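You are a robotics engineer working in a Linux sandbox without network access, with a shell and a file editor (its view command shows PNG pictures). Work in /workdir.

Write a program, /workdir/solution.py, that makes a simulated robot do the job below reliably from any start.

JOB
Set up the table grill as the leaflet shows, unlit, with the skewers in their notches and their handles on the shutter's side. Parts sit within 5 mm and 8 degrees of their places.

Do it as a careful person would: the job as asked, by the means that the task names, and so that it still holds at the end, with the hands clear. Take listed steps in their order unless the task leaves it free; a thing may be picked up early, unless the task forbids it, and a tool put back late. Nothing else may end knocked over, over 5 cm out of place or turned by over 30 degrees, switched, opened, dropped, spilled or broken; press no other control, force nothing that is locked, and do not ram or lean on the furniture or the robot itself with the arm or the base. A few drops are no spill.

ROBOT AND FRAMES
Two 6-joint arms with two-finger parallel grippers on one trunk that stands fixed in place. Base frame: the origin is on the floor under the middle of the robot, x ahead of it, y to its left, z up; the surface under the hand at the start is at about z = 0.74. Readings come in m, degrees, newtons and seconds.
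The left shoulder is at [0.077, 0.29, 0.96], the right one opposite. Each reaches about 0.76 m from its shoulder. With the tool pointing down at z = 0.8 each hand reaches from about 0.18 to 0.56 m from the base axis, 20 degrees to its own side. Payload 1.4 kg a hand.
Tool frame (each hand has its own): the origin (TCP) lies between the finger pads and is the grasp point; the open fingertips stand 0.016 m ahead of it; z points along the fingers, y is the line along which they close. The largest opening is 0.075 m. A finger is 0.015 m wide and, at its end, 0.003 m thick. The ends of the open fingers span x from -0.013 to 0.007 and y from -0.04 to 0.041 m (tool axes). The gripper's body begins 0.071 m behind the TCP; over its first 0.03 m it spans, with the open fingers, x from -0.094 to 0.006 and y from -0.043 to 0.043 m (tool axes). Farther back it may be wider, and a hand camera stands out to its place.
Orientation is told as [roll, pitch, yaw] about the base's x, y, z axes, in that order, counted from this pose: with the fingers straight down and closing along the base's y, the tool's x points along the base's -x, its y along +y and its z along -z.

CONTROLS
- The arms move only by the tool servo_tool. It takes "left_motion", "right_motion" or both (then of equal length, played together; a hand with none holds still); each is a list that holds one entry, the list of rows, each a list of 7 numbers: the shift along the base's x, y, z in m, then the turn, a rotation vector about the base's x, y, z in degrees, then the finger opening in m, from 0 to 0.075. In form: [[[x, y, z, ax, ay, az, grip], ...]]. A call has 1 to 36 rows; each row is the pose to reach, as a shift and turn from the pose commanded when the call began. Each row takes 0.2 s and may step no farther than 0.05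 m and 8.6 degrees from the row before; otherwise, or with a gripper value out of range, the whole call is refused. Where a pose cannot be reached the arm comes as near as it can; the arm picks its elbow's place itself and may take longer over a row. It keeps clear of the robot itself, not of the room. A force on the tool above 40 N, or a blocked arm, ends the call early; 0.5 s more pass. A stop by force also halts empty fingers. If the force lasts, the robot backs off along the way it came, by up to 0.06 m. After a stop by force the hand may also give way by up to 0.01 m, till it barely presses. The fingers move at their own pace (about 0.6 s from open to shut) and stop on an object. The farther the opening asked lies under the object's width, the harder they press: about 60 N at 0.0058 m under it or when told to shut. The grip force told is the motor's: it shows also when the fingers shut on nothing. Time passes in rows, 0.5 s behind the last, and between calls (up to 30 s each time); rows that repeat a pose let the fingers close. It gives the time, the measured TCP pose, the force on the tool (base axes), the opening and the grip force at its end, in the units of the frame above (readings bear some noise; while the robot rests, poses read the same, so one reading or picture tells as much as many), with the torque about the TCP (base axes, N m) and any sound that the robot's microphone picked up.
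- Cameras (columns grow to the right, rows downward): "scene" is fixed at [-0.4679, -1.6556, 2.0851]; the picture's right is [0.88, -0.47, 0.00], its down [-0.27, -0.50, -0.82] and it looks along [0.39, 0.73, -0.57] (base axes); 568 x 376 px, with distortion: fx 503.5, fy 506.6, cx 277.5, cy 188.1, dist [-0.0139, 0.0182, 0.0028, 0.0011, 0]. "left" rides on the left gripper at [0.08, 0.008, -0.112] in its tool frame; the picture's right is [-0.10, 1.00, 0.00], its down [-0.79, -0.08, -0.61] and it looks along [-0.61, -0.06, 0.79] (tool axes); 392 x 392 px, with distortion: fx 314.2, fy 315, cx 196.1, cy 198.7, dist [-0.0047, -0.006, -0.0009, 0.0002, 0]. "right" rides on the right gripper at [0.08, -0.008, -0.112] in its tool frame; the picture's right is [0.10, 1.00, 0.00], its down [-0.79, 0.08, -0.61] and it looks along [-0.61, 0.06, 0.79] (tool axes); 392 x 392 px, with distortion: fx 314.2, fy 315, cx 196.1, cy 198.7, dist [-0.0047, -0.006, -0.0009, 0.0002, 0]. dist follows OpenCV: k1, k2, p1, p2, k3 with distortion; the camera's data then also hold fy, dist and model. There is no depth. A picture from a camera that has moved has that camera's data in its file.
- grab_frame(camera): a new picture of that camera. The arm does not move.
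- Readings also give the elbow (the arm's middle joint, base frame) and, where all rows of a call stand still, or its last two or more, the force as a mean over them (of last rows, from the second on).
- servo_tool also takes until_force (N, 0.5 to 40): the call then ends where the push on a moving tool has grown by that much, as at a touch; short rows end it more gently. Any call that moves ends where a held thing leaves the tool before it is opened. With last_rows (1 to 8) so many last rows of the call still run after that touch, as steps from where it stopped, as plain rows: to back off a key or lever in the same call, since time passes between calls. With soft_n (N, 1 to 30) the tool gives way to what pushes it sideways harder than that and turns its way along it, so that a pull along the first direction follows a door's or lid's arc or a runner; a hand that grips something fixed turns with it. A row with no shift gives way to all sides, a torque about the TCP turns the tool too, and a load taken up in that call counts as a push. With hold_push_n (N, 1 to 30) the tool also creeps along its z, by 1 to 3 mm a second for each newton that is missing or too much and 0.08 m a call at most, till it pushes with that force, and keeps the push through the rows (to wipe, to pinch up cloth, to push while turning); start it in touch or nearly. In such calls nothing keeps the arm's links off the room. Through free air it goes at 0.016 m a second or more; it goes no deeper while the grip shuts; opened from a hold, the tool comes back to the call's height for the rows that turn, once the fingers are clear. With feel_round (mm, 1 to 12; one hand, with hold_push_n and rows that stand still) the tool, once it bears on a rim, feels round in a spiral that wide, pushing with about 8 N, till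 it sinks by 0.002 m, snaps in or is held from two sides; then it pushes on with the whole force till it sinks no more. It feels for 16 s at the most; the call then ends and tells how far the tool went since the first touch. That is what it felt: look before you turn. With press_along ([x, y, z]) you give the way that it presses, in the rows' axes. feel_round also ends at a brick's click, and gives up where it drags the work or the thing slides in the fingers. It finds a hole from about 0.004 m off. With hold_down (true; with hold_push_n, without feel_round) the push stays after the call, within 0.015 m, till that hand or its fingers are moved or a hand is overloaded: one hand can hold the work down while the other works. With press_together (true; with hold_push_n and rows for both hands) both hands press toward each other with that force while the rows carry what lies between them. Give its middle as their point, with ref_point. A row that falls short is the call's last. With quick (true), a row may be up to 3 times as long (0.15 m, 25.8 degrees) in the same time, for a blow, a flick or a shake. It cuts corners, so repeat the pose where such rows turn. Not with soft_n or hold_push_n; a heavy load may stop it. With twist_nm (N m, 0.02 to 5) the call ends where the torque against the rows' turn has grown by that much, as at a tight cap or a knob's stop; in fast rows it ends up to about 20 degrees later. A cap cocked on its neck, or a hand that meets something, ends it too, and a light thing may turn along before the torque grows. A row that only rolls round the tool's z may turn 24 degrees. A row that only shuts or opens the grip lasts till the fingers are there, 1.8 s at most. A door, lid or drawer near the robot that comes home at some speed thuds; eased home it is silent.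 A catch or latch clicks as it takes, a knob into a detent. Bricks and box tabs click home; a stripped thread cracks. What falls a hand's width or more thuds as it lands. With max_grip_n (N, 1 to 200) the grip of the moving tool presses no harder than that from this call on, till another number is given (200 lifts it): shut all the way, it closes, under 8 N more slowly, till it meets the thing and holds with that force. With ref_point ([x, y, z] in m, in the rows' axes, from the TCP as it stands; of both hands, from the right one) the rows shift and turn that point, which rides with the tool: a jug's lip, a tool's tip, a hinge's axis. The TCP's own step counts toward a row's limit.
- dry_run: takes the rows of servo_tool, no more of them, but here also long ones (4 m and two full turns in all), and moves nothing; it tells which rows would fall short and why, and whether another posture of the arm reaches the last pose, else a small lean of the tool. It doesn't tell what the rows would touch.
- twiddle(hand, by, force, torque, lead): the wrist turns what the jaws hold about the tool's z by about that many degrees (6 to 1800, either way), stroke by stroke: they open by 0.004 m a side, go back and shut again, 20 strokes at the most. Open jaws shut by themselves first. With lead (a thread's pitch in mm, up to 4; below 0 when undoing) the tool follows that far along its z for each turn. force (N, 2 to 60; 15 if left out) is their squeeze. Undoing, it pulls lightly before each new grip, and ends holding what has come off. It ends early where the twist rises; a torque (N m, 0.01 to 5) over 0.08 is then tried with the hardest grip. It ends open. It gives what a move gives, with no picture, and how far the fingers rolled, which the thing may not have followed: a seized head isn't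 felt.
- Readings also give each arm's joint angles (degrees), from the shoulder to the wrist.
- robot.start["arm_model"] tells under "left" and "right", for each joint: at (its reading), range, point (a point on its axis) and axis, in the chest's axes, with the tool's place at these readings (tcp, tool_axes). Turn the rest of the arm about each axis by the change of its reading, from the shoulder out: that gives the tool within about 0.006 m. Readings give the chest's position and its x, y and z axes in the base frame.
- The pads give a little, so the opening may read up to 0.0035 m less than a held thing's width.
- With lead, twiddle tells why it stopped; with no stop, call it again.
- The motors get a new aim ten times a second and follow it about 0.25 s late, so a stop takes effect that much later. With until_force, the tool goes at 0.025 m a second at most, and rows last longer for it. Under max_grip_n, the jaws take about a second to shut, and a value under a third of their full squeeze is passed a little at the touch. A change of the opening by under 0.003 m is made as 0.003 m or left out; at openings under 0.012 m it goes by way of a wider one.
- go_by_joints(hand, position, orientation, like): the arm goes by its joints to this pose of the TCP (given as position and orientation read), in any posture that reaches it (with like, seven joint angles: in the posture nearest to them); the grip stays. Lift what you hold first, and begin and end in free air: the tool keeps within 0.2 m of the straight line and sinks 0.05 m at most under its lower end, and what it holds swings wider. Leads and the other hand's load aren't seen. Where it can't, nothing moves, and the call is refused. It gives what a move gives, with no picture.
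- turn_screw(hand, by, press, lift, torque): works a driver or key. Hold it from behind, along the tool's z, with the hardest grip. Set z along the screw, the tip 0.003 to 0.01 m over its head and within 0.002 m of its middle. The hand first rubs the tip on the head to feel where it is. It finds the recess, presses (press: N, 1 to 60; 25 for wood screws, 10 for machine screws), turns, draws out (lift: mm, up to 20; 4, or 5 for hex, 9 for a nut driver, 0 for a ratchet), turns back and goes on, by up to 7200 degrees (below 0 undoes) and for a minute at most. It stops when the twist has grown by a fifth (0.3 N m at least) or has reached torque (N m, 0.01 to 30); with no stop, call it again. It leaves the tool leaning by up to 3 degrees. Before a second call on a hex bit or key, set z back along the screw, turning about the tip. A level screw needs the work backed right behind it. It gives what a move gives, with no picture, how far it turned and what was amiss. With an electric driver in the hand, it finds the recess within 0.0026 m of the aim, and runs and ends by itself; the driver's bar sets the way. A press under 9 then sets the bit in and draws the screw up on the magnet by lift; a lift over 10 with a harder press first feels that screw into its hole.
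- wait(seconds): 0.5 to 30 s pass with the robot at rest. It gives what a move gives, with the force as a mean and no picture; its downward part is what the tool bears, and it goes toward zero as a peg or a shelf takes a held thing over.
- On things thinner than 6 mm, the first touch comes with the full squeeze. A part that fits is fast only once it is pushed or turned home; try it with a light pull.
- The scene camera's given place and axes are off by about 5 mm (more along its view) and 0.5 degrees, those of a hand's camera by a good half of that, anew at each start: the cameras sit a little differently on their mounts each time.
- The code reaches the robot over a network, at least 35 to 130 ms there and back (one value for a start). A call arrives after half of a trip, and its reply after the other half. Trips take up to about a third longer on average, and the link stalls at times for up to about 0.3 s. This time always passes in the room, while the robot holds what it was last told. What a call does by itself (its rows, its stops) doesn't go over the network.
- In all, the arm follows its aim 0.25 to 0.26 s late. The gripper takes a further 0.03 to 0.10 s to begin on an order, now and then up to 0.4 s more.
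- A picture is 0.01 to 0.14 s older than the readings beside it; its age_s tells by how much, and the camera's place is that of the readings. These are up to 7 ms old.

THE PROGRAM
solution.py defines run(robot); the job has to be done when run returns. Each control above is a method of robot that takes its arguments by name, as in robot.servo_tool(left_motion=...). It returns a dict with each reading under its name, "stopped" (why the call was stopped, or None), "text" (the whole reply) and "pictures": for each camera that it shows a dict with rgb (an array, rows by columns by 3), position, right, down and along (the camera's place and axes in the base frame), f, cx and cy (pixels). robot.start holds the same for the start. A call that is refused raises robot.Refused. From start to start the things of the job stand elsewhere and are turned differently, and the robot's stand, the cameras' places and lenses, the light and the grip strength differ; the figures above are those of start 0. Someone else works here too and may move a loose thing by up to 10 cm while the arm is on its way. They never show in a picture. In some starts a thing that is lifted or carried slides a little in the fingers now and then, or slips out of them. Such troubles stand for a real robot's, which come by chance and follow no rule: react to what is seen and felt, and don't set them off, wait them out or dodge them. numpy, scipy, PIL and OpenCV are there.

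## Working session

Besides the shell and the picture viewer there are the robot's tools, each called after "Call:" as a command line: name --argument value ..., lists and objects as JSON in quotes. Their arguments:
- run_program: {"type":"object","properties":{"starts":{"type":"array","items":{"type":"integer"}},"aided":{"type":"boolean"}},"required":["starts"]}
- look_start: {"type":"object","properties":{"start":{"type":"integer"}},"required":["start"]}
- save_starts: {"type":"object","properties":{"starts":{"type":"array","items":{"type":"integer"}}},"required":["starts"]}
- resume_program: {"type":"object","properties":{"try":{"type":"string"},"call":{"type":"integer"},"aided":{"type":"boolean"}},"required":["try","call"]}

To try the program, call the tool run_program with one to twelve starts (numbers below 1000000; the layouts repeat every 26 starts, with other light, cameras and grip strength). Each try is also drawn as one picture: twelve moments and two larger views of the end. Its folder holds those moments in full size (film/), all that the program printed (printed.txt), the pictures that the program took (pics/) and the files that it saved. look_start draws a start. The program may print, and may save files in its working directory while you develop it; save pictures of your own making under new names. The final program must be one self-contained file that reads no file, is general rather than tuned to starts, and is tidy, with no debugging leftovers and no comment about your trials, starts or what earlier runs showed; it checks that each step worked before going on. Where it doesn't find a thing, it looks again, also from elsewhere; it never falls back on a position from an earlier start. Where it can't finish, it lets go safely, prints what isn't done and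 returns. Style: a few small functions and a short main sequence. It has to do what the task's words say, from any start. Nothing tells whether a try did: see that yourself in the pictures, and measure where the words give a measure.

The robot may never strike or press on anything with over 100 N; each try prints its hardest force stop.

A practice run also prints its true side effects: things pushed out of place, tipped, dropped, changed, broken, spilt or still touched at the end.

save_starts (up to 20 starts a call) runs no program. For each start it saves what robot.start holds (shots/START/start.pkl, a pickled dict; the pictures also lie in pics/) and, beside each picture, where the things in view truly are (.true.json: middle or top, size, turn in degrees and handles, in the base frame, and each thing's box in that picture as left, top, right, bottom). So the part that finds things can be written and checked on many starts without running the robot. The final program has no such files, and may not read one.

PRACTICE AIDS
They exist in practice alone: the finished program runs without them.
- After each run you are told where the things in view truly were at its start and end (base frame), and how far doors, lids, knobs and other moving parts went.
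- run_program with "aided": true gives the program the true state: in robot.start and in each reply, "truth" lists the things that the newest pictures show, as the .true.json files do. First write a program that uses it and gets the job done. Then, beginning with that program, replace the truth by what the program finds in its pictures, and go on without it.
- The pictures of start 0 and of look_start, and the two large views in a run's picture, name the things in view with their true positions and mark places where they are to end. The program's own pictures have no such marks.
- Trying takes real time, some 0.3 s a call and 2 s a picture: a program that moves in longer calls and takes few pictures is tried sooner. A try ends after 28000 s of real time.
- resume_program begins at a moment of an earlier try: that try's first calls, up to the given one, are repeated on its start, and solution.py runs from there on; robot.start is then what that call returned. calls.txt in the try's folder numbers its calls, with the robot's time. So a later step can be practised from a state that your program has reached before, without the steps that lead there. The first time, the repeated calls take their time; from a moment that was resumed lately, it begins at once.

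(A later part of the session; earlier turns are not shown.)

```bash
cd /workdir && cat src/i_slide.py src/j_main.py
```

```text
# ---------------------------------------------------------------- making room by sliding the grill

# Where the grill's walls may be pinched: along the front and at the ends.
PINCHES = shift(*np.array([(-80, 0, 80, -122, 122), (-58, -58, -58, 0, 0), [91] * 5]) * MM) @ turn(Z, np.r_[0, 0, 0, 90, 90] * DEG)
PINCH_OPENING = 32 * MM
FOOTING = 90 * MM  # how far from its middle the grill's weight rests, which tells how it turns as it is dragged


def hardship(bench, part, pose=None, grill=None, limit=35):
    """How hard a part will be to take when its turn comes, if need be with it or the grill at another pose."""
    trial, gone = copy(bench), list(GRIPS)[:None if part.kind in SKEWERS else list(GRIPS).index(part.kind) + 1]
    trial.things = [thing for thing in bench.things if thing.kind not in gone and not thing.carrier]
    trial.grill = bench.grill if grill is None else SimpleNamespace(pose=grill)
    picks = [pick_stop(trial, arm, part, part.pose if pose is None else pose) for arm in bench.arms]
    return np.clip(cheapest([[(pick,)] for pick in picks], limit)[0], 3, limit)


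def slides(bench):
    """The free slides that leave the grill near its site: each an arm, its grasp, and the poses that the grill passes."""
    others = [(thing.shape, thing.pose) for thing in bench.things if thing.carrier is not bench.grill]
    flip, tilt = combinations((0, np.pi), np.array((0, 10, 20, 30, 40)) * DEG)
    for pinch, heading, length in itertools.product(PINCHES, np.linspace(0, -np.pi, 7), (0.026, 0.041)):
        x, y = length * np.cos(heading), length * np.sin(heading)
        move = np.array([x, y, 0, 0, 0, (pinch[X, 3] * y - pinch[Y, 3] * x) / FOOTING ** 2])
        path = bench.grill.pose @ twist(np.linspace(0 * move, move, 5))
        total = untwist(inv(bench.site) @ path[-1])
        if norm(total[:2]) > 0.043 or abs(total[5]) > 22 * DEG or elbow_room(bench.grill.shape, path[1:], others).min() < 6 * MM:
            continue
        for arm, grasp in itertools.product(bench.arms, pinch @ turn(Z, flip) @ turn(Y, -tilt) @ DOWN @ shift(*-PAD)):
            way = path[0] @ grasp @ shift(z=-np.array([0, 0.02, BACK]))
            if arm.slack(np.vstack([way, path @ grasp])).min() > 4 * DEG and hand_room(
                    way, PINCH_OPENING, bench.obstacles(arm)).min() > 4 * MM:
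                yield arm, grasp, path
                break


def slide(bench, arm, grasp, path):
    grill, lag = bench.grill, np.zeros(3)
    arm.set_grip(PINCH_OPENING)
    bench.go(arm, arm.joints_for(grill.pose @ grasp @ shift(z=-BACK)))
    if not bench.check_grill(arm.look()) or max(arm.move(grill.pose @ grasp @ shift(z=-back)) for back in (0.015, 0)) > 8 * MM:
        raise Trouble('the fingers did not get round the wall of the grill')
    arm.set_grip(0, max_grip_n=200)
    start = (grill.pose @ grasp - arm.pose)[:3, 3]
    for _ in range(7):
        arm.move(shift(*lag - start) @ path[-1] @ grasp, pace=0.15, touch=True)
        short = ((path[-1] @ grasp - arm.pose)[:3, 3] - start) * (1, 1, 0)
        lag += short * min(1, 0.011 / norm(short))
        log('  slide short', short * 1000)
        if norm(short) < 3 * MM:
            break
    grill.put(shift(*-short) @ path[-1], LYING * (1, 1, 0.3, 0.3, 0.3, 1))
    arm.move(arm.pose)
    arm.set_grip(PINCH_OPENING)
    arm.move(arm.pose @ shift(z=-BACK))
    bench.find_grill()


def make_room(bench, parts):
    """Slides the grill a little if it bars the way to some of the parts."""
    def total(parts, grill):
        return sum(max(hardship(bench, part, grill=grill), 5) for part in parts)
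    grill = bench.grill.pose
    parts = [part for part in parts if box_distance(apply(inv(grill), part.middle[None]), bench.grill.shape.bounds[None]) < 0.13]
    barred = [part for part in parts if hardship(bench, part) > total([part], shift(x=9)) + 6]
    log('barred', len(barred))
    for choice in sorted(slides(bench), key=lambda choice: total(barred, choice[2][-1]))[:3] if barred else ():
        log('  after', s6(inv(grill) @ choice[2][-1]), total(parts, choice[2][-1]), total(parts, grill))
        if total(parts, choice[2][-1]) < total(parts, grill) - 5:
            return slide(bench, *choice)


# ---------------------------------------------------------------- raking in what lies out of reach

RAKE_TIP = shift(-0.13)  # a rail's pose, seen from the lower edge of its far end
RUN_UP = 22 * MM
SWIRL = 22 * MM  # how far from its middle a push turns a part as much as it shifts it
Pushes = namedtuple('Pushes', 'kind ends strokes poses costs')


def apart(shape, poses, goals):
    """How far a part's ends are, at each of the poses, from where they are at the nearest goal."""
    ends = np.outer((-0.35, 0.35), shape.size * (1, 0, 0))
    return norm(apply(poses, ends)[:, None] - apply(goals, ends), axis=-1).mean(-1).min(-1, initial=1)


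def easy_poses(bench, part):
    """The nearest poses to which a part can slide and in which it is easy to take."""
    spots, holds, widths, costs, _ = grips(part.kind)
    (x, y, yaw), plain = RNG.uniform(-1, 1, (3, 500000)), (costs < 5) & (holds[:, X, Z] > 0.5)
    poses, rows = shift(0.1 * x - 0.05, 0.33 * y ** 3) @ part.pose @ turn(Z, yaw * np.pi / 2), RNG.choice(np.flatnonzero(plain), len(x))
    tools, obstacles = shift(z=5 * MM) @ poses @ (spots @ holds)[rows], bench.obstacles(bench.arms[0], part)
    good = np.flatnonzero(np.max([arm.slack(tools) for arm in bench.arms], 0) > 2 * DEG)
    for share in np.linspace(1, 0.2, 9):
        middles = part.middle + share * (poses[good] - part.pose)[:, None, :3, 3] + (0, 0, MM)
        good = good[clearance(middles, 0.0, obstacles) > 11 * MM]
    poses = np.vstack([poses[some[(elbow_room(part.shape, poses[some], obstacles) > -MM) & (
        hand_room(tools[some], widths[rows[some]] + 8 * MM, obstacles) > 2 * MM)]] for some in np.array_split(good, 20)])
    poses = poses[np.argsort(apart(part.shape, poses, part.pose[None]))[:80]]
    return np.array(list(itertools.islice((pose for pose in poses if hardship(bench, part, pose, limit=5.5) < 5.5), 8)))


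def pushes(bench, part, goals):
    """The pushes that do most to make a part easy to take: where each ends, its way, the part's pose then, and a cost."""
    (low, high), side = part.shape.bounds[X], part.shape.size[Y] / 2
    spots = [(low, 0, 0), (high, 0, np.pi)] + [(x * MM, sign * side, -sign * np.pi / 2)
                                               for sign in (-1, 1) for x in (-30, -16, -7, 0, 7, 16, 30)]
    spot, slant, length = combinations(range(len(spots)), (-0.4, 0, 0.4), (0.015, 0.03, 0.05))
    x, y, heading = np.array(spots)[spot].T + np.outer((0, 0, 1), slant)
    ways, lever = np.c_[np.cos(heading), np.sin(heading), 0 * x], x * np.sin(heading) - y * np.cos(heading)
    travel = length / (1 + (lever / SWIRL) ** 2)
    poses = part.pose @ twist(np.c_[ways * travel[:, None], 0 * x, 0 * x, travel * lever / SWIRL ** 2])
    gains = (apart(part.shape, part.pose[None], goals) - apart(part.shape, poses, goals)) * (1 - abs(slant) / 2)
    gains *= elbow_room(part.shape, poses, bench.obstacles(bench.arms[0], part)) > -3 * MM
    best = np.argsort(-gains)[:min(np.sum(gains > 0), 24)]
    ends = apply(part.pose, np.c_[x, y, 0 * x] + ways * length[:, None])
    strokes = ways @ part.pose[:3, :3].T * (length + RUN_UP)[:, None]
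    return Pushes(part.kind, ends[best], strokes[best], poses[best], 3 * np.log(gains.max() / gains[best]))


def rake_stop(bench, arm, rail, choice):
    """Ways to make one of the pushes with the tip of a rail."""
    which, height, swing, slope, roll, flip = combinations(
        np.arange(len(choice.ends)), (7, 13), range(-90, 91, 15), (12, 25, 42, 60), range(-50, 51, 25), (0, 180))
    ends, backs = choice.ends[which] + np.outer(height, (0, 0, MM)), -choice.strokes[which]
    heading = np.arctan2(*(ends - arm.foot.base[:3, 3])[:, 1::-1].T) + swing * DEG
    poses = shift(*ends.T) @ turn(Z, heading) @ turn(Y, slope * DEG) @ turn(X, roll * DEG) @ RAKE_TIP @ turn(Z, flip * DEG)
    good = np.arange(len(poses))
    for share in (1, 0.5, 0):
        obstacles = [(shape, pose) for shape, pose in bench.obstacles(arm, rail) if share == 1 or shape is not SHAPES[choice.kind]]
        good = good[elbow_room(rail.shape, shift(*share * backs[good].T) @ poses[good], obstacles) > 4 * MM]
    costs = choice.costs[which] + (roll / 35) ** 2 + 2 * (height > 7)
    stop = load_stop(bench, arm, rail, poses[0], poses[good], backs[good], 0 * good, costs[good])
    stop.outcomes = choice.poses[which[good]]
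    return stop


def rake(bench, part):
    """Draws a part to where it can be taken, with the tip of a rail, if there is a way to do that."""
    def plan():
        picks = [pick_stop(bench, arm, rail, rail.pose) for rail in rails for arm in bench.arms]
        return cheapest([[(pick, ends[pick.arm])] for pick in picks])[1:]
    rails = [thing for thing in bench.things if thing.kind == 'rail']
    try:
        goals = easy_poses(bench, part)
        log("RAKE goals", *map(s6, goals[::3]))
        ends = {arm: rake_stop(bench, arm, rails[0], pushes(bench, part, goals)) for arm in bench.arms}
        plan()
    except SETBACKS:
        log('RAKE impossible')
        return
    pick, end, grip = pick_up(bench, plan)
    log('RAKE', part.kind, s6(part.pose), pick.arm.side, pick.least[grip], end.least[grip], s6(inv(pick.part.pose) @ pick.arm.pose))
    for _ in range(12):
        stroke(bench, pick.arm, part, goals)
        if hardship(bench, part, limit=8) < 8:
            break
    empty_hands(bench)


def stroke(bench, arm, part, goals):
    """One push with the rake, and a look at where the part has got to."""
    def plan():
        _, (stop,), _ = cheapest([[(rake_stop(bench, arm, arm.held, choice),)]])
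        tool, back, _ = stop.best(0)
        return shift(*back) @ tool, tool, stop.outcomes[stop.costs[0].argmin()]
    choice, over = pushes(bench, part, goals), shift(z=0.04)
    bench.go(arm, arm.joints_for(over @ plan()[0]))
    look_with_load(bench, arm.look())
    start, end, outcome = plan()
    bench.go(arm, arm.joints_for(over @ start))
    arm.move(start)
    arm.move(end, pace=0.15)
    log('  pushed', (end - start)[:3, 3] * 1000, 'to', s6(outcome), 'rail', arm.held.pose[:3, X] * 100)
    arm.move(over @ shift(*0.2 * (start - end)[:3, 3]) @ end)
    part.put(outcome, LYING)
    shot = bench.look_at(arm, part, (0.2, 0.5))
    bench.check_grill(shot)
    found = np.array([pose for _, pose, _ in detect([shot], bench.site, [part.kind] * 4, bench.screens())])
    part.put(found[apart(part.shape, found, outcome[None]).argmin()], LYING)
    find_again(bench, shot, part, LYING / 8)


# ---------------------------------------------------------------- the job

def pending(bench):
    return [(kind, place) for kind, place in STEPS
            if not any(seated(part, [(kind, place)]) for part in bench.things if part.kind == kind)]


def bring_within_reach(bench, kind):
    """Eases the way to the parts while that can still be done: before the grill is loaded and the rails are in."""
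    lying = [thing for thing in bench.things if not thing.carrier]
    make_room(bench, [part for part in lying if part.kind == kind or kind == 'charcoal' and part.kind in ('rail', *SKEWERS)])
    wanted = [part for part in lying if part.kind in {'charcoal': [kind], 'rail': SKEWERS}.get(kind, ())]
    far = [part for part in wanted if hardship(bench, part, limit=10) == 10]
    for part in far if kind == 'rail' or far == wanted else ():
        rake(bench, part)


def advance(bench, steps):
    """Carries one part to the place of the first of these steps, or to where it can be gripped better."""
    kind, place = steps[0]
    parts = [part for part in bench.things if part.kind == kind and not seated(part)]
    astray = [part for part in parts if part.carrier is bench.grill]
    if not parts:
        raise Trouble('no %s was found' % kind)
    if kind != 'shutter' and not astray and [kind for kind, _ in steps].count('rail') == 2:
        bring_within_reach(bench, kind)
    for part in astray:
        part.corrections += 1
    pick, end, grip = pick_up(bench, lambda: plan_carry(bench, astray or parts, bench.grill.pose @ place))
    put(bench, pick.arm, end.pose[None], end.least[grip] + 9)
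    if seated(pick.part):
        inspect(bench, pick.arm, pick.part)
    log('PLACED', kind, s6(inv(end.pose) @ pick.part.pose), seated(pick.part))


def back_off(bench):
    """Takes the hands up and out of whatever they have met, and notes what has slipped out of them."""
    for arm in bench.arms:
        if arm.held:
            arm.note(arm.robot.wait(seconds=1.5))
            if arm.width < 2.5 * MM:
                bench.things.remove(arm.held)
                arm.held = None
        if arm.grip == 0 and not arm.held:
            arm.set_grip(arm.width + 8 * MM)
        if arm.pose[Z, 3] < TABLE + 0.13:
            arm.move(lifted(arm.pose, arm.held.pose) if arm.held else arm.pose @ shift(z=-0.04))


def empty_hands(bench):
    for arm in bench.arms:
        if arm.held:
            put(bench, arm, np.vstack([free_spots(bench, arm.held, 60), arm.held.origin[None]]))
        if hand_room(arm.pose[None], OPEN, bench.obstacles(arm))[0] < 5 * MM:
            bench.go(arm, PARKED)
        arm.set_grip(OPEN)


def take_stock(bench):
    """Frees the hands and finds everything afresh."""
    back_off(bench)
    bench.find_grill()
    empty_hands(bench)
    for part in [part for part in bench.things if part.carrier is bench.grill and not seated(part)]:
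        with suppress(Trouble):
            inspect(bench, bench.nearest_arm(part), part)
    bench.find_things()


def finish(bench):
    """Lets go of everything and takes the hands clear."""
    with suppress(*SETBACKS):
        back_off(bench)
        empty_hands(bench)
    for arm in sorted(bench.arms, key=lambda arm: -norm(arm.joints - PARKED)):
        with suppress(*SETBACKS):
            if arm.held:
                bench.go(arm, arm.joints_for(shift(z=0.04) @ arm.held.origin @ inv(arm.held.pose) @ arm.pose))
                arm.send(np.eye(4), shift(z=np.arange(-1, -11, -1) * 5 * MM), until_force=15)
        with suppress(*SETBACKS):
            arm.held = None
            arm.set_grip(max(arm.grip, arm.width + 8 * MM))
            bench.go(arm, PARKED)


def run(robot):
    bench, tries, in_doubt = Bench(robot), Counter(), True
    while (steps := pending(bench)) and tries[len(steps)] < 16:
        tries[len(steps)] += 1
        try:
            if in_doubt:
                take_stock(bench)
            else:
                advance(bench, steps)
            in_doubt = False
        except SETBACKS as trouble:
            print('Setback:', trouble)
            in_doubt = True
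    finish(bench)
    print('Not in place: ' + ', '.join(kind for kind, _ in pending(bench)) if pending(bench) else 'The grill is set up.')
```

```bash
cd /workdir && cat src/a_geo.py
```

```text
"""Sets up the table grill as its leaflet shows.

The hand cameras find every part by fitting its shape to their pictures. The same fits calibrate the arms, so that
grips and placings, which are planned clear of everything around, land within about a millimetre.
Lengths are in metres and angles in radians, except in the tables of measures (millimetres and degrees).
"""
import itertools
from collections import Counter, namedtuple
from contextlib import suppress
from copy import copy
from functools import cached_property, lru_cache
from types import SimpleNamespace

import cv2
import numpy as np
from numpy.linalg import inv, norm
from scipy.linalg import block_diag
from scipy.ndimage import maximum_filter
from scipy.sparse.csgraph import dijkstra
from scipy.spatial.transform import Rotation
from scipy.special import expit

MM, DEG = 1e-3, np.pi / 180
TABLE = 0.74
OPEN = 0.075
X, Y, Z = 0, 1, 2
RNG = np.random.default_rng(0)


class Trouble(Exception):
    """A step did not work out."""


SETBACKS = Trouble, ValueError  # the latter: a fit or a plan with nothing to go by


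# ---------------------------------------------------------------- poses (4 x 4, any number of them at once)

def shift(x=0.0, y=0.0, z=0.0):
    place = np.stack(np.broadcast_arrays(x, y, z), -1)
    pose = np.tile(np.eye(4), place.shape[:-1] + (1, 1))
    pose[..., :3, 3] = place
    return pose


def turn(axis, angle):
    pose = np.tile(np.eye(4), np.shape(angle) + (1, 1))
    i, j = (axis + 1) % 3, (axis + 2) % 3
    pose[..., i, i] = pose[..., j, j] = np.cos(angle)
    pose[..., j, i], pose[..., i, j] = np.sin(angle), -np.sin(angle)
    return pose


def twist(move):
    """The pose made of a shift and a rotation vector."""
    pose = shift(move[..., 0], move[..., 1], move[..., 2])
    pose[..., :3, :3] = Rotation.from_rotvec(move[..., 3:].reshape(-1, 3)).as_matrix().reshape(pose[..., :3, :3].shape)
    return pose


def untwist(pose):
    turns = Rotation.from_matrix(pose[..., :3, :3].reshape(-1, 3, 3)).as_rotvec()
    return np.concatenate([pose[..., :3, 3], turns.reshape(pose[..., :3, 3].shape)], -1)


def apply(pose, points):
    return points @ np.swapaxes(pose[..., :3, :3], -1, -2) + pose[..., None, :3, 3]


def unit(vectors):
    return vectors / (norm(vectors, axis=-1, keepdims=True) + 1e-12)


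def six(millimetres, degrees):
    """Three lengths and three angles; one number stands for all three."""
    return np.r_[np.broadcast_to(millimetres, 3) * MM, np.broadcast_to(degrees, 3) * DEG]


def combinations(*choices):
    """One flat array for each list of choices, together holding every combination."""
    return [grid.ravel() for grid in np.meshgrid(*choices, indexing='ij')]


def between(start, end, step=0.01, angle=3 * DEG):
    """The poses of a straight move, without its start."""
    move = untwist(inv(start) @ end)
    count = int(max(norm(move[:3]) / step, norm(move[3:]) / angle)) + 1
    return start @ twist(np.arange(1, count + 1)[:, None] / count * move)


# ---------------------------------------------------------------- shapes

def box_distance(points, boxes):
    """Signed distance of points (..., 3) from each of the boxes (n, 3, 2)."""
    x, y, z = (np.maximum(boxes[:, i, 0] - points[..., i, None], points[..., i, None] - boxes[:, i, 1]) for i in range(3))
    return np.sqrt(x.clip(0) ** 2 + y.clip(0) ** 2 + z.clip(0) ** 2) + np.minimum(np.maximum(np.maximum(x, y), z), 0)


def box_edges(boxes, step):
    """Points on the outer and inner edges of a union of boxes, the edges' directions, and the ways out of the solid."""
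    edges = [np.zeros((3, 0, 3))]
    for box, axis, a, b in itertools.product(boxes, range(3), (0, 1), (0, 1)):
        way, u, v = np.roll(np.eye(3), -axis, 0)
        count = int(np.ptp(box[axis]) / step + 0.5)
        along = box[axis, 0] + np.ptp(box[axis]) * (np.arange(count) + 0.5) / max(count, 1)
        line = along[:, None] * way + u * box[:, a] + v * box[:, b]
        sides = np.array([u + v, u - v, v - u, -u - v])
        filled = (box_distance(line[:, None] + 0.2 * MM * sides, boxes) < 0).any(-1)
        edges.append(np.stack([line, 0 * line + way, filled @ -sides])[:, filled.sum(1) % 2 == 1])
    return np.concatenate(edges, 1)


def mirrored(boxes, axis):
    """The boxes (x from, x to, y from, y to, z from, z to) and their mirror images."""
    images = np.array(boxes, float).reshape(-1, 3, 2)
    images[:, axis] = -images[:, axis, ::-1]
    return list(boxes) + images.reshape(-1, 6).tolist()


def lump(middle, half, profile, squareness, axis=X):
    """The corners of a rounded body: rings round an axis, scaled as the profile says."""
    angle = np.arange(16) * np.pi / 8
    ring = np.stack([np.cos(angle), np.sin(angle)], 1)
    ring /= norm(ring, squareness, axis=1, keepdims=True)
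    points = [(side * along, *(scale * point)) for along, scale in profile for side in (-1, 1) for point in ring]
    return np.roll(points, axis, 1) * half + middle


class Shape:
    """A union of boxes and rounded lumps, given in millimetres."""

    def __init__(self, boxes=(), lumps=(), step=3):
        self.boxes = np.reshape(boxes, (-1, 3, 2)) * MM
        self.lumps = [np.array(points) * MM for points in lumps]
        self.step = step * MM
        around = np.reshape([np.stack([p.min(0), p.max(0)], 1) for p in self.lumps], (-1, 3, 2))
        self.solids = np.concatenate([self.boxes, around])
        self.cores = np.concatenate([self.boxes, around + np.ptp(around, axis=2)[..., None] * [0.12, -0.12]])
        self.bounds = np.stack([self.solids[..., 0].min(0), self.solids[..., 1].max(0)], 1)
        self.middle, self.size = self.bounds.mean(1), np.ptp(self.bounds, axis=1)
        self.foot = np.array(list(itertools.product(*self.bounds[:2], [0])))

    @cached_property
    def edges(self):
        return box_edges(self.boxes, self.step)

    @cached_property
    def skin(self):
        """Points that stand for the shape in checks for clearance."""
        return np.vstack([box_edges(self.boxes, 5 * MM)[0][::2], *(points[::2] for points in self.lumps)])

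    def rolled(self, angle):
        """The shape's pose when it is turned about the line through its middle."""
        return shift(z=self.middle[Z]) @ turn(X, angle) @ shift(z=-self.middle[Z])

    def lowest(self, pose):
        return apply(pose, self.skin)[..., Z].min(-1)

    def outline(self, eye):
        """Points on the edges and the lumps' contours as seen from eye, their directions, and how far they may swell."""
        parts = [self.edges * np.reshape((1, 1, 0.35 * MM), (3, 1, 1))]
        for corners in self.lumps:
            middle = corners.mean(0)
            rays = (corners - eye) @ np.linalg.svd([middle - eye])[2].T
            flat = (rays[:, 1:] / np.abs(rays[:, :1]) * norm(middle - eye)).astype(np.float32)
            ring = cv2.convexHull(flat, returnPoints=False)[:, 0]
            ring = np.r_[ring, ring[0]]
            length = np.r_[0, np.cumsum(norm(np.diff(flat[ring], axis=0), axis=1))]
            along = np.arange(self.step / 2, length[-1], self.step)
            points = np.stack([np.interp(along, length, c) for c in corners[ring].T], 1)
            ways = unit(np.diff(corners[ring], axis=0)[np.searchsorted(length, along) - 1])
            outs = unit(np.cross(ways, points - eye))
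            parts.append([points, ways, outs * np.sign(np.sum(outs * (points - middle))) * 0.8 * MM])
        return np.concatenate(parts, 1)


def hidden(points, eye, boxes):
    """Whether a box lies between the eye and each point."""
    way = (eye - points)[..., None, :] + 1e-9
    a, b = (boxes[..., 0] + 1e-4 - points[..., None, :]) / way, (boxes[..., 1] - 1e-4 - points[..., None, :]) / way
    enter, leave = np.minimum(a, b).max(-1), np.maximum(a, b).min(-1)
    return ((leave > np.maximum(enter, 0.01)) & (enter < 1)).any(-1)


def skewer_shape(pieces):
    return Shape([(-70, 66, -1.6, 1.6, 8.9, 12.1), (-100, -70, -4.5, 4.5, 8.5, 12.5)], pieces, 2.5)


# Each shape stands on z = 0 with its length along x. The grill's shutter side is -y; a skewer's handle is at -x.
SHAPES = {
    'grill': Shape(
        [(-130, 130, -50, 50, 6, 20.5), (-31.9, 31.9, -76.9, -66, 12, 16.6)]
        + mirrored([(-130, 130, 50, 66, 6, 100), (-114, 114, 40, 50, 20.5, 46)], Y)
        + mirrored([(114, 130, -50, 50, 20.5, 86.6), (114, 130, -37.8, 37.8, 86.6, 100), (102, 114, -40, 40, 20.5, 46),
                    (114, 130, 48.2, 50, 86.6, 100), (114, 130, -50, -48.2, 86.6, 100), (84, 96, -66.8, -66, 8, 84),
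                    (29.3, 31.9, -76.9, -66, 16.6, 45), (21.1, 29.3, -76.9, -74.4, 16.6, 45)], X), step=4),
    'shutter': Shape([(-28, 28, -3, 3, 0, 45)], step=2),
    'holder': Shape([(-36, 36, -16, 16, 0, 4)] + mirrored([(-36, 36, 4.2, 16, 4, 16)], Y)
                    + mirrored([(29.5, 36, -4.2, 4.2, 4, 16)], X)),
    'pan': Shape([(-100, 100, -38, 38, 0, 2.5), (-18, 18, -2.7, 2.7, 2.5, 24)]
                 + mirrored([(-100, 100, 36, 38, 2.5, 10)], Y) + mirrored([(98, 100, -36, 36, 2.5, 10)], X)),
    'grate': Shape([(-55, 55, -9.2, 9.2, 0, 5.3), (-15.5, 15.5, -3.6, 3.6, 5.3, 24)]
                   + mirrored([(-55, 55, 40, 48.5, 0, 5.3)], Y)
                   + mirrored([(45.2, 55, -40, 40, 0, 5.3)]
                              + [(x - 4.15, x + 4.15, -40, 40, 0, 5.3) for x in (7.05, 21.15, 35.25)], X)),
    'charcoal': Shape(lumps=[lump((0, 0, 11.5), (42.5, 12.5, 11.5), [(1, .5), (.92, .72), (.7, .94), (.3, 1)], 3)]),
    'rail': Shape([(-130, 130, -4.5, 4.5, 0, 17.5)]
                  + mirrored([(x + 2.6, end - 2.6, -4.5, 4.5, 17.5, 20.5) for x, end in ((0, 44), (44, 88), (88, 132.6))]
                             + [(x + 6, end - 6, -4.5, 4.5, 20.5, 24) for x, end in ((0, 44), (44, 88), (88, 133))], X)),
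    'chicken': skewer_shape([lump((x, 0, z), half, [(1, .55), (.75, .88), (.3, 1)], 2.8) for x, z, *half in (
        (-22.5, 9.8, 13.3, 14.4, 11.9), (0.3, 10.8, 12.5, 14.5, 11.9), (25.8, 9.6, 11.2, 13.3, 11.4))]),
    'leek': skewer_shape([lump((x, 0, 10.5), (10.7, 14.4, 10.7), [(1, .93), (.94, 1)], 2, Y) for x in (-23, 0.7, 24.4)]),
    'platter': Shape([(-95, 95, -130, 130, 0, 4)] + mirrored([(-87, 87, 126, 130, 4, 8)], Y)
                     + mirrored([(91, 95, -122, 122, 4, 8)], X), step=6),
    'leaflet': Shape([(-215, 215, 0, 60, -30, 335)], step=6),
    # Where the hands never go, seen from the grill: its work place ends there.
    'beyond': Shape([(-1400, -480, -900, 900, -100, 900), (410, 900, -280, 400, 0, 35), (450, 900, 150, 400, 0, 350)]),
    # Where things may be that have not been found yet, seen from the grill and from the robot.
    'unsurveyed': Shape([(-900, 900, -300, 400, 0, 60), (-330, 270, 170, 400, 0, 120), (-330, 270, 230, 400, 0, 300)]),
    'unknown': Shape([(150, 900, -900, 900, 700, 850), (520, 900, -900, 900, 700, 1050)]),
    'hand': Shape([(-95, 115, -60, 60, -280, 20)]),
    'trunk': Shape([(-100, 175, -430, 430, 783, 873)]),
    'shoulders': Shape([(-110, -30, -40, 40, 866, 1700)] + mirrored([(10, 115, 250, 350, 866, 1000)], Y)),
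}


def clearance(points, radii, obstacles):
    """How far each set of balls (m, n, 3) stays from the table and the obstacles (shape, pose); exact up to 3 cm."""
    radii = np.broadcast_to(radii, points.shape[:-1])
    gap = np.minimum((points[..., Z] - TABLE - radii).min(1), 0.03)
    middles = points.mean(1)
    sizes = (norm(points[:1] - middles[:1, None], axis=2) + radii[:1]).max(initial=0)
    for shape, pose in obstacles:
        back = inv(pose)
        sets = np.flatnonzero(box_distance(apply(back, middles), shape.bounds[None])[:, 0] - sizes < gap.clip(0))
        local = apply(back, points[sets])
        out = np.abs(local - shape.middle) - shape.size / 2
        out = np.maximum(np.maximum(out[..., X], out[..., Y]), out[..., Z]) - radii[sets]
        rows, balls = np.nonzero(out < gap[sets, None].clip(0))
        np.minimum.at(gap, sets[rows], box_distance(local[rows, balls], shape.solids).min(-1) - radii[rows, balls])
    return gap


def elbow_room(shape, poses, obstacles):
    """How far a shape at each of the poses stays from the obstacles, leaving the table aside."""
    up = shift(z=0.03)
    return clearance(apply(up @ poses, shape.skin), 0.0, [(other, up @ pose) for other, pose in obstacles])


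# ---------------------------------------------------------------- the arm and its gripper

DOWN = turn(Y, np.pi)  # the tool pointing straight down, its camera on the robot's side
LINKS = [((0, 0, 0), Z), ((0.02, 0, 0), Y), ((0, 0, 0.264), Y), ((-0.06, 0, 0.245), Y), ((0, 0, 0.0739), X),
         ((0, 0, 0), Z)]
FLANGE = shift(0.0441, 0, 0.1663)
LIMITS = np.array([(-135, -70, 37, -86, -75, -116), (135, 116, 165, 86, 75, 116)]) * DEG
TIP = 16 * MM
SIGHT_LINE = unit(np.array([-0.08, 0, 0.123]))  # from the camera to the pads, in the tool's frame
# Cross-sections of a finger: z, x from, x to, and y from, y to as counted from the pad.
FINGER = np.array([(16, -5, 6, 0, 2.5), (-11, -29, 6, 0.5, 7.5), (-32, -49, 6, 1, 16), (-45, -70, 6, 1.3, 21),
                   (-53, -94, 6, 1.5, 24), (-70, -94, 6, 1.5, 24)]) * MM


def chain(joints):
    """The frames of the six joints and of the tool, seen from the arm's foot."""
    frames = [np.eye(4)]
    for i, (offset, axis) in enumerate(LINKS):
        frames.append(frames[-1] @ shift(*offset) @ turn(axis, joints[..., i]))
    return frames[1:] + [frames[-1] @ FLANGE]


def solve_joints(tool, least_bend=0.0):
    """The joint angles for tool poses seen from the arm's foot; the elbow keeps the least bend if the arm is too short."""
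    upper, fore, bend, link = 0.264, np.hypot(0.06, 0.245), np.arctan2(0.06, 0.245), 0.0739
    wrist = (tool @ inv(FLANGE))[..., :3, 3]
    heading = np.arctan2(wrist[..., Y], wrist[..., X])
    hand = turn(Z, -heading) @ tool
    pitch = np.arctan2(hand[..., X, Z], hand[..., Z, Z]) % (2 * np.pi)
    out = np.hypot(wrist[..., X], wrist[..., Y]) - 0.02 - link * np.sin(pitch)
    up = wrist[..., Z] - link * np.cos(pitch)
    cosine = np.clip((out ** 2 + up ** 2 - upper ** 2 - fore ** 2) / (2 * upper * fore), -1, np.cos(least_bend))
    elbow = np.arccos(cosine)
    shoulder = np.arctan2(out, up) - np.arctan2(fore * np.sin(elbow), upper + fore * cosine)
    return np.stack([heading, shoulder, elbow + bend, pitch - shoulder - elbow - bend,
                     -np.arcsin(hand[..., Y, Z].clip(-1, 1)), np.arctan2(hand[..., Y, X], hand[..., Y, Y])], -1)


def finger_pieces(width):
    """The corners of the convex pieces of both fingers, those at the tips first."""
    return [np.array([(x, side * (width / 2 + y), z) for z, *spans in FINGER[i:i + 2]
                      for x in spans[:2] for y in spans[2:]]) for i in range(len(FINGER) - 1) for side in (-1, 1)]


@lru_cache(maxsize=None)
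def hand_balls():
    """Points that cover the shut gripper and its camera in the tool's frame, how they move as it opens, and radii."""
    balls = []
    for z, side in itertools.product(np.r_[16:-30:-4, -34:-72:-9] * MM, (-1, 1)):
        x0, x1, y0, y1 = (np.interp(-z, -FINGER[:, 0], column) for column in FINGER[:, 1:].T)
        balls += [(x, side * y1, z, side / 2, 0) for x in np.linspace(x0, x1, int((x1 - x0) / 0.018) + 2)]
        balls += [(x, side * y0, z, side / 2, 0) for x in (x0, x1)]
    balls += [(x, y, -0.079, 0, 0.009) for x in np.linspace(-0.086, -0.002, 7) for y in (-0.036, 0, 0.036)]
    balls += [(-0.044, 0, -0.11, 0, 0.035), (-0.044, 0, -0.166, 0, 0.05), (0.087, 0, -0.122, 0, 0.021)]
    balls = np.array(balls + [(x, 0, -0.118, 0, 0.008) for x in (0, 0.02, 0.04, 0.06)])
    return balls[:, :3], balls[:, 3:4] * (0, 1, 0), balls[:, 4]
```

```bash
cd /workdir && cat src/b_see.py src/d_plan.py src/e_find.py
```

```text
# ---------------------------------------------------------------- pictures

def camera_pose(picture):
    pose = shift(*picture['position'])
    pose[:3, :3] = Rotation.from_matrix(np.array([picture[key] for key in ('right', 'down', 'along')]).T).as_matrix()
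    return pose


def project(lens, points):
    """The pixels of points given in the camera's frame."""
    depth = np.maximum(points[..., Z], 1e-3)
    x, y = (points[..., X] / depth).clip(-1.5, 1.5), (points[..., Y] / depth).clip(-1.5, 1.5)
    k1, k2, p1, p2 = lens['dist'][:4]
    r = x * x + y * y
    scale = 1 + k1 * r + k2 * r * r
    return np.stack([lens['cx'] + lens['f'] * (x * scale + 2 * p1 * x * y + p2 * (r + 2 * x * x)),
                     lens['cy'] + lens['fy'] * (y * scale + p1 * (r + 2 * y * y) + 2 * p2 * x * y)], -1)


def lookup(image, pixels):
    """The image's values at the pixels, nought outside."""
    column, row = np.moveaxis(np.rint(pixels).astype(int), -1, 0)
    height, width = image.shape[-2:]
    inside = (column >= 0) & (column < width) & (row >= 0) & (row < height)
    return image[..., row.clip(0, height - 1), column.clip(0, width - 1)] * inside


def unobstructed(lens, mount, width):
    """Which pixels the hand's own gripper leaves free."""
    free = np.zeros(lens['rgb'].shape[:2], np.uint8)
    free[1:-1, 1:-1] = 1
    body = np.array(list(itertools.product((-0.094, 0.007), (-0.07, 0.07), (-0.064, -0.09))))
    for piece in finger_pieces(width) + [body]:
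        cv2.fillConvexPoly(free, cv2.convexHull(np.rint(project(lens, apply(inv(mount), piece))).astype(np.int32)), 0)
    return cv2.erode(free, np.ones((7, 7), np.uint8)) > 0


DARK, PALE, RED, AMBER, GREEN = range(5)


class View:
    """A picture of a hand camera, and the means to fit shapes to it."""

    def __init__(self, picture, free):
        self.picture, self.free = picture, free
        self.tones = cv2.GaussianBlur(np.sqrt(picture['rgb'].astype(np.float32)), (0, 0), 0.7)

    @cached_property
    def edge_maps(self):
        """For two blurs and twelve directions, how much edge there is near each pixel."""
        dx, dy = (cv2.Sobel(self.tones, cv2.CV_32F, *order) / 8 for order in ((1, 0), (0, 1)))
        strongest = (dx * dx + dy * dy).argmax(-1)[..., None]
        dx, dy = (np.take_along_axis(d, strongest, -1)[..., 0] for d in (dx, dy))
        strength, angle = np.minimum(np.hypot(dx, dy), 0.4) * self.free, np.arctan2(dy, dx)
        sharp = [strength * np.square(np.square(np.square(np.cos(angle - k * np.pi / 12)))) for k in range(12)]
        return [[np.uint8(cv2.GaussianBlur(edges, (0, 0), blur) * 630) for edges in sharp] for blur in (2.5, 1.3)]

    @cached_property
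    def colours(self):
        """How well each pixel suits each of the COLOURS, judged against the wood of the table."""
        logs = np.log(cv2.GaussianBlur(self.picture['rgb'].astype(np.float32), (0, 0), 0.8) + 4)
        light, warm, green = np.moveaxis(logs @ np.float32([[1 / 3, 1, -0.45], [1 / 3, 0, 1], [1 / 3, -1, -0.55]]), -1, 0)
        wood = self.free * np.exp(-((warm - 0.42) / 0.12) ** 2 - ((green - 0.02) / 0.05) ** 2) + 1e-6
        for _ in range(3):
            warm, green = warm - np.average(warm, weights=wood), green - np.average(green, weights=wood)
            wood = self.free * np.exp(-(warm / 0.09) ** 2 - (green / 0.025) ** 2) + 1e-6
        warm = warm - (cv2.medianBlur(np.uint8(warm.clip(0, 0.3) * 255), 101) / 255) * (warm / 0.1).clip(0, 1)  # shade is warmer
        light = light - np.average(light, weights=wood)
        light = light - cv2.blur(light * wood, (91, 91)) / (cv2.blur(wood, (91, 91)) + 0.01)
        grey, ruddy = expit((-0.17 - warm) / 0.03) * expit((0.04 - green) / 0.02), expit((warm - 0.2) / 0.05)
        yellow = expit((green - 0.09 * warm + 0.01) / 0.02)
        leek = expit((green - 0.09) / 0.02) * expit((0.2 - warm) / 0.04)
        return np.float32([grey * expit(-light / 0.06), grey * expit(light / 0.06), ruddy * (1 - yellow), ruddy * yellow, leek])

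    def nearest_edges(self, pixels, normals, reach):
        """How far along each normal the likeliest edge lies, and whether there is one."""
        steps = np.arange(-reach - 1, reach + 1.1, 0.5)
        across = pixels[:, None] + steps[:, None] * normals[:, None]
        profile = np.mean([cv2.remap(self.tones, (across + k * normals[:, None, ::-1] * (1, -1)).astype(np.float32),
                                     None, cv2.INTER_LINEAR, borderMode=cv2.BORDER_REPLICATE) for k in range(-2, 3)], 0)
        slope = norm(profile[:, 2:] - profile[:, :-2], axis=-1)
        before, here, after, steps = slope[:, :-2], slope[:, 1:-1], slope[:, 2:], steps[2:-2]
        peaks = (here >= before) & (here > after) & (here > 0.2)
        score = peaks * np.minimum(here, 1.5) * np.exp(-(steps / reach) ** 2)
        best = np.arange(len(pixels)), score.argmax(1)
        fine = 0.25 * (before - after)[best] / np.minimum((before - 2 * here + after)[best], -1e-6)
        return steps[best[1]] + fine.clip(-0.25, 0.25), peaks[best]


class Sight:
    """The outline of a shape in a view. The shape's pose is given in the camera's frame, as are those of the blockers."""

    def __init__(self, view, shape, pose, blockers):
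        self.view, self.shape, self.pose, self.blockers = view, shape, pose, blockers
        points, ways, swells = shape.outline(inv(pose)[:3, 3])
        seen = lookup(view.free, project(view.picture, apply(pose, points)))
        for other, place in [(shape, pose), *blockers]:
            local, eye = apply(inv(place) @ pose, points), inv(place)[:3, 3]
            if other is shape or hidden(local[seen], eye, other.bounds[None]).any():
                seen[seen] = ~hidden(local[seen], eye, other.cores)
        self.points, self.swells, rough = points[seen], swells[seen], np.flatnonzero(seen) >= shape.edges.shape[1]
        along = np.diff(project(view.picture, apply(pose, self.points + np.multiply.outer((0, MM), ways[seen]))), axis=0)[0]
        normals, self.weights = unit(along)[:, ::-1] * (-1, 1), np.minimum(norm(along, axis=1), 1) + 1e-9
        # A lump's contour may be some pixels off; points that run in a rare direction have more votes.
        self.normals = normals * (1 + rough * 0.6 * MM * view.picture['f'] / norm(apply(pose, self.points), axis=1))[:, None]
        rarity = np.sum(normals @ inv(normals.T * self.weights @ normals + 3 * np.eye(2)) * normals, 1)
        self.votes = np.sqrt(self.weights) * (1 + self.weights.sum() * rarity)

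    def moved(self, move):
        return Sight(self.view, self.shape, self.pose @ twist(move), self.blockers)

    def scores(self, level, moves):
        """How well the outline lies on blurred edges after each of the twists."""
        marks = np.cumsum(self.votes)
        some = np.searchsorted(marks, np.linspace(0, marks[-1], 120, endpoint=False))
        bins = np.rint(np.arctan2(*self.normals[some].T[::-1]) * 12 / np.pi).astype(int) % 12
        pixels = project(self.view.picture, apply(self.pose @ twist(moves), self.points[some]))
        return sum(lookup(edges, pixels[:, bins == k]).sum(1) for k, edges in enumerate(self.view.edge_maps[level]))

    def misfits(self, poses, swells, reach):
        """For each point: how a step from the first pose and swell to each later one moves it across the outline, how far
        off the nearest edge lies, how far that can be trusted, and its votes."""
        pixels = project(self.view.picture, apply(poses, self.points + swells[:, None, None] * self.swells))
        offsets, found = self.view.nearest_edges(pixels[0], self.normals, reach)
        steps = np.sum((pixels[1:] - pixels[0]) * self.normals, -1) / np.sum(self.normals ** 2, -1)
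        return np.c_[steps.T, offsets, found * self.weights * min(2, 300 / len(found)), self.votes]


def fit(sights, spread):
    """The twist that lays a shape on the pictures, its covariance, and the share of the outline that fits."""
    return max((fine_fit(sights, spread, start) for start in [np.zeros(6), *rough_fits(sights, spread)]),
               key=lambda fit: fit[2] - 0.004 * fit[0] @ inv(spread) @ fit[0])


def fit_with_leeway(sights, spread, leeways, jumps=()):
    """A fit, and by which of the leeways it takes the shape to have moved: by none, unless that fits clearly better.

    The jumps are other poses in which the shape may lie, seen from the expected one.
    """
    best, merit, still = None, -1, np.zeros(6)
    for penalty, leeway, jump in [(0, still, still), *((0.06, still, jump) for jump in map(untwist, jumps)),
                                  *((0.08 * rank, leeway, still) for rank, leeway in enumerate(leeways, 1))]:
        if merit < 1 - penalty:
            move, left, share = fit([sight.moved(jump) for sight in sights], spread + np.diag(leeway ** 2))
            if share - penalty > merit:
                best, merit = (untwist(twist(jump) @ twist(move)), left, share, leeway), share - penalty
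    return best


def rough_fits(sights, spread):
    """A few unlike twists, out of many drawn from the spread (a covariance), that lay the outline on edges."""
    sights, best = [sight for sight in sights if len(sight.points) >= 12], np.zeros((1, 6))
    for level, scale, count in ((0, 1.3, 1500), (0, 0.35, 600), (1, 0.2, 600), (1, 0.1, 600)) * bool(sights):
        tries = np.resize(best, (count, 6)) + scale * RNG.normal(size=(count, 6)) @ np.linalg.cholesky(spread).T
        scores = sum(sight.scores(level, tries) for sight in sights) * (1 - 0.004 * np.sum(tries @ inv(spread) * tries, 1))
        tries, best = tries[np.argsort(-scores)], []
        pixels = np.hstack([project(s.view.picture, apply(s.pose @ twist(tries), s.shape.foot)) for s in sights])
        while len(tries) and len(best) < 20:
            best.append(tries[0])
            unlike = norm(pixels - pixels[0], axis=2).mean(1) > 4
            tries, pixels = tries[unlike], pixels[unlike]
    return best[:5]


def fine_fit(sights, spread, start):
    move, firmness = np.r_[start, 0], inv(block_diag(spread, 1))
    poses, sights = [sight.pose for sight in sights], [sight.moved(start) for sight in sights]
    for reach in (4, 3, 2, 2, 1.5):
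        nudged = move + 1e-5 * np.eye(8, 7, -1)
        rows = [sight.misfits(pose @ twist(nudged[:, :6]), nudged[:, 6], reach)
                for pose, sight in zip(poses, sights) if len(sight.points) >= 12]
        if not rows:
            return np.zeros(6), spread, 0.0
        rows = np.vstack(rows)
        slopes, (offsets, weights, votes), step = rows[:, :7] / 1e-5, rows[:, 7:].T, np.zeros(7)
        for _ in range(5):
            misfit = offsets - slopes @ step
            trust = weights / (1 + (misfit / (0.35 * reach)) ** 2)
            left = inv(slopes.T * trust @ slopes + firmness)
            step = left @ (slopes.T @ (trust * offsets) - firmness @ move)
        move = move + step
    return move[:6], left[:6, :6], np.average((weights > 0) & (np.abs(misfit) < 1), weights=votes)


# ---------------------------------------------------------------- finding a way

def hand_room(tools, widths, obstacles):
    """The clearance of the gripper at these poses and openings."""
    points, spreading, radii = hand_balls()
    return clearance(apply(tools, points + spreading * np.reshape(widths, (-1, 1, 1))), radii, obstacles)


def arm_room(arm, joints, obstacles):
    """The clearance of the gripper and of what it holds at these joint angles."""
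    tools = arm.pose_for(BELIEF.values, joints)
    room = hand_room(tools, max(arm.width, arm.grip), obstacles)
    if arm.held:
        load = tools @ inv(arm.pose) @ arm.held.pose
        room = np.minimum(room, clearance(apply(load, arm.held.shape.skin), 0.0, obstacles))
    return room


def route(arm, goal, obstacles):
    """Joint angles that lead to the goal, well clear of everything but near both ends."""
    ends = np.array([arm.joints, goal])
    tools, end_room = arm.pose_for(BELIEF.values, ends), arm_room(arm, ends, obstacles)
    exits = arm.joints_for(np.vstack([shift(z=up) @ tools @ shift(z=-back) for up in (0, 0.03, 0.07, 0.12)
                                      for back in (0, 0.03, 0.07)][1:]))
    for caution in (1, 0.7, 0.5, 0.3):
        def free(joints):
            away = norm(arm.pose_for(BELIEF.values, joints)[:, None, :3, 3] - tools[:, :3, 3], axis=-1)
            need = np.minimum((end_room - 0.3 * end_room.clip(0) - MM + 0.25 * caution * away).min(1), 0.025 * caution)
            return arm_room(arm, joints, obstacles) >= need
        nodes = ends[0] + RNG.uniform(-0.4, 1.4, (500, 1)).clip(0, 1) * (ends[1] - ends[0])
        nodes += RNG.uniform(0.03, 0.5, (500, 1)) * (RNG.normal(size=(500, 6)) * (0.6, 0.8, 1, 1, 1, 1) - np.eye(6)[1])
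        nodes = np.vstack([exits, nodes]).clip(*LIMITS)
        way = shortest_way(np.vstack([ends, nodes[free(nodes)]]), free)
        if way is not None:
            return way
    raise Trouble('no free way for the %s arm' % arm.side)


def shortest_way(nodes, free):
    """The shortest chain of free straight moves from the first node to the second, if there is one."""
    costs = norm((nodes[:, None] - nodes) * (1, 1, 0.8, 0.5, 0.5, 0.3), axis=-1) + 0.1
    checked = set()
    for _ in range(300):
        before, way = dijkstra(costs, indices=1, return_predecessors=True)[1], [0]
        while before[way[-1]] >= 0:
            way.append(before[way[-1]])
        if way[-1] != 1:
            return None
        for a, b in set(zip(way, way[1:])) - checked:
            if not free(np.linspace(nodes[a], nodes[b], int(costs[a, b] / 0.025) + 2)[1:-1]).all():
                costs[a, b] = costs[b, a] = 0
                break
            checked.add((a, b))
        else:
            return nodes[way[1:]]


def viewpoints(targets, near, far):
    """Many chance poses of the tool from which its camera looks at one of the targets, past the fingers."""
    targets = targets[RNG.integers(len(targets), size=4000)]
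    yaw, tilt, lean = RNG.uniform((-110, -20, -25), (110, 40, 25), (len(targets), 3)).T * DEG
    spot = (0.08, 0, -0.112) + RNG.uniform(near, far, (len(targets), 1)) * (-np.sin(21 * DEG), 0, np.cos(21 * DEG))
    return shift(*targets.T) @ turn(Z, yaw) @ turn(Y, -tilt) @ turn(X, lean) @ DOWN @ shift(*-spot.T)


def in_sight(arm, tools, points, screens):
    """How large each point's surroundings would show from each pose of the tool; nought if behind a screen."""
    mount = inv(arm.pose) @ arm.camera.pose
    eyes, free = tools @ mount, unobstructed(arm.lens, mount, max(arm.width, arm.grip))
    local = apply(inv(eyes), points)
    seen = lookup(free, project(arm.lens, local)) & (local[..., Z] > 0)
    load = [(arm.held.shape.cores, tools @ inv(arm.pose) @ arm.held.pose)] if arm.held else []
    for boxes, pose in screens + load:
        back, (rows, columns) = np.broadcast_to(inv(pose), tools.shape), np.nonzero(seen)
        seen[rows, columns] = ~hidden(apply(back, points)[rows, columns], (back @ eyes)[rows, :3, 3], boxes)
    return seen * 0.3 * (eyes[:, None, Z, 3] - points[:, Z]) / np.sum(local ** 2, -1)


def precision(arm, tools, thing, screens):
    """How well a shot from each pose of the tool would pin down a thing's pose, from nought to one."""
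    points, ways, _ = thing.shape.outline((inv(thing.pose) @ shift(*thing.middle + (0, 0, 1)))[:3, 3])
    some = RNG.permutation(len(points))[:150]
    points, ways = apply(thing.pose, points[some]), ways[some] @ thing.pose[:3, :3].T
    sizes = in_sight(arm, tools, points, screens + [(thing.shape.cores, thing.pose)]).clip(0, 1.4)
    rays = points - (tools @ inv(arm.pose) @ arm.camera.pose)[:, None, :3, 3]
    normals = np.cross(rays, ways) * (sizes / norm(rays, axis=-1))[..., None]
    slopes = np.concatenate([normals, np.cross(points - thing.middle, normals) / 0.05], -1)
    spread = inv(0.4 * np.swapaxes(slopes, 1, 2) @ slopes + 0.04 * np.eye(6))
    return (1 + np.trace(spread, axis1=1, axis2=2)) ** -0.5 * sizes.any(1)


# ---------------------------------------------------------------- finding things

CELL = 3 * MM
WORK_PLACE = (-0.48, 0.42, -0.268, 0.32)  # x from, x to, y from, y to, seen from where the grill is first found
SKEWERS = ('chicken', 'leek')
# What each kind looks like from above: its height, and patches (colour, weight, x from, x to, y from, y to).


def patch(colour, length, width):
    """A rectangle of one colour with none of that colour round it."""
    x, y = length / 2, width / 2
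    sides = (-x, x, y + 4, y + 12), (-x, x, -y - 12, -y - 4), (x + 4, x + 12, -y, y), (-x - 12, -x - 4, -y, y)
    return [(colour, 1, -x, x, -y, y)] + [(colour, weight, *side) for weight, side in zip((-.3, -.3, -.2, -.2), sides)]


HANDLE = [(AMBER, 0.2, -98, -72, -4, 4), (AMBER, -0.1, -98, -72, 9, 17), (AMBER, -0.1, -98, -72, -17, -9)]
PATTERNS = {
    'leaflet': (4, [(PALE, 1, -210, 210, 3, 15), (PALE, -0.8, -210, 210, -15, -3), (PALE, -0.2, 216, 250, 3, 15),
                    (PALE, -0.2, -250, -216, 3, 15)]),
    'platter': (5, patch(PALE, 188, 258)),
    'pan': (6, patch(PALE, 196, 72) + [(DARK, 0.15, -15, 15, -8, 8)]),
    'grate': (4, patch(DARK, 108, 95)),
    'rail': (23, patch(PALE, 258, 8)),
    'charcoal': (12, patch(DARK, 82, 24)),
    'chicken': (13, patch(RED, 72, 26) + HANDLE),
    'leek': (13, patch(GREEN, 70, 28) + HANDLE),
    'holder': (14, patch(AMBER, 70, 32) + [(RED, 0.8, -35, 35, -16, 16)]),
}


def from_above(shots, frame, extent, height, screens, images):
    """The shots' images blended on a level plane in the frame, and where any of them shows it."""
    x, y = np.meshgrid(np.arange(*extent[:2], CELL), np.arange(*extent[2:], CELL), indexing='ij')
    points = apply(frame, np.stack([x, y, np.full(x.shape, height)], -1))
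    total, weights = 0, 0
    for shot in shots:
        eye = shot.eye
        local = apply(inv(eye), points)
        pixels, distance = project(shot.picture, local), norm(local, axis=-1)
        seen = lookup(shot.free, pixels) & (local[..., Z] > 0)
        for boxes, pose in screens:
            seen[seen] = ~hidden(apply(inv(pose), points[seen]), (inv(pose) @ eye)[:3, 3], boxes)
        weight = seen * ((eye[Z, 3] - points[..., Z]) / distance) ** 8 / distance ** 2
        total, weights = total + weight * lookup(images(shot), pixels), weights + weight
    return np.float32(total / (weights + 1e-9)), weights > 0


def matches(maps, patches, frame, extent, angles, count):
    """The best places of a pattern in the maps, each as a score and a pose."""
    reach = int(np.hypot(*np.abs([p[2:] for p in patches]).reshape(-1, 2, 2).max((0, 2))) * MM / CELL) + 1
    u, v = np.mgrid[-reach:reach + 1, -reach:reach + 1] * CELL / MM
    scores = np.zeros((len(angles),) + maps.shape[1:], np.float32)
    for score, angle in zip(scores, angles):
        x, y, kernels = u * np.cos(angle) + v * np.sin(angle), v * np.cos(angle) - u * np.sin(angle), {}
        for colour, weight, x0, x1, y0, y1 in patches:
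            inside = (np.minimum(np.minimum(x - x0, x1 - x), np.minimum(y - y0, y1 - y)) * MM / CELL + 0.5).clip(0, 1)
            kernels[colour] = kernels.get(colour, 0) + weight * inside / inside.sum()
        for colour, kernel in kernels.items():
            score += cv2.filter2D(maps[colour], -1, np.float32(kernel), borderType=cv2.BORDER_CONSTANT)
    best, which = scores.max(0), scores.argmax(0)
    peaks = np.argwhere(best == maximum_filter(best, 7))
    return [(best[i, j], frame @ shift(extent[0] + i * CELL, extent[2] + j * CELL) @ turn(Z, angles[which[i, j]]))
            for i, j in peaks[np.argsort(-best[tuple(peaks.T)])[:count]]]


def grill_guesses(shot):
    """Places where bright strips look like the grill's rim."""
    frame, extent = shift(z=TABLE), (0.1, 0.8, -0.45, 0.75)
    light, seen = from_above([shot], frame, extent, 0.1, [], lambda shot: np.log(shot.tones.sum(-1) + 3))
    fine, coarse = (cv2.GaussianBlur(light, (0, 0), s) / (cv2.GaussianBlur(np.float32(seen), (0, 0), s) + 1e-6) for s in (1.3, 5))
    ridges = ((fine - coarse) / 0.06).clip(-1, 1) * seen
    rim = [(0, 0.35, -130, 130, 50, 66), (0, 0.35, -130, 130, -66, -50), (0, 0.15, 114, 130, -38, 38),
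           (0, 0.15, -130, -114, -38, 38)]
    return matches(ridges[None], rim, frame, extent, np.arange(-180, 0, 4) * DEG, 4)


def detect(shots, site, wanted, screens):
    """The likeliest poses of the wanted things (a list of kinds) on the table, each with its kind and score."""
    found = []
    for kind in filter(wanted.count, PATTERNS):
        height, patches = PATTERNS[kind]
        maps, seen = from_above(shots, site, WORK_PLACE, height * MM, screens, lambda shot: shot.colours)
        angles = np.zeros(1) if kind == 'leaflet' else np.arange(0, 360 if kind in SKEWERS else 180, 3) * DEG
        if kind == 'leaflet':
            maps[..., :int((0.14 - WORK_PLACE[2]) / CELL)] = 0  # it stands behind the grill
        for score, pose in matches(maps, patches, site, WORK_PLACE, angles, 30):
            points = apply(pose, SHAPES[kind].skin * (0.8, 0.5, 1))
            taken = [(k, p) for k, p, _ in found if k != 'platter' or kind not in SKEWERS]
            if score > 0.3 and [k for k, *_ in found].count(kind) < wanted.count(kind) and not any(
                    covers(*other, points) > 0.15 for other in taken):
                found.append((kind, pose, score))
    return found


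def covers(kind, pose, points):
    """The share of the points that lie over a thing; a leaflet's picture reaches far behind it."""
    bounds = SHAPES[kind].bounds[:2] + (((-0.05, 0.05), (0, 0.4)) if kind == 'leaflet' else 0)
    local = apply(inv(pose), points)[:, :2]
    return np.mean(((local > bounds[:, 0]) & (local < bounds[:, 1])).all(1))
```

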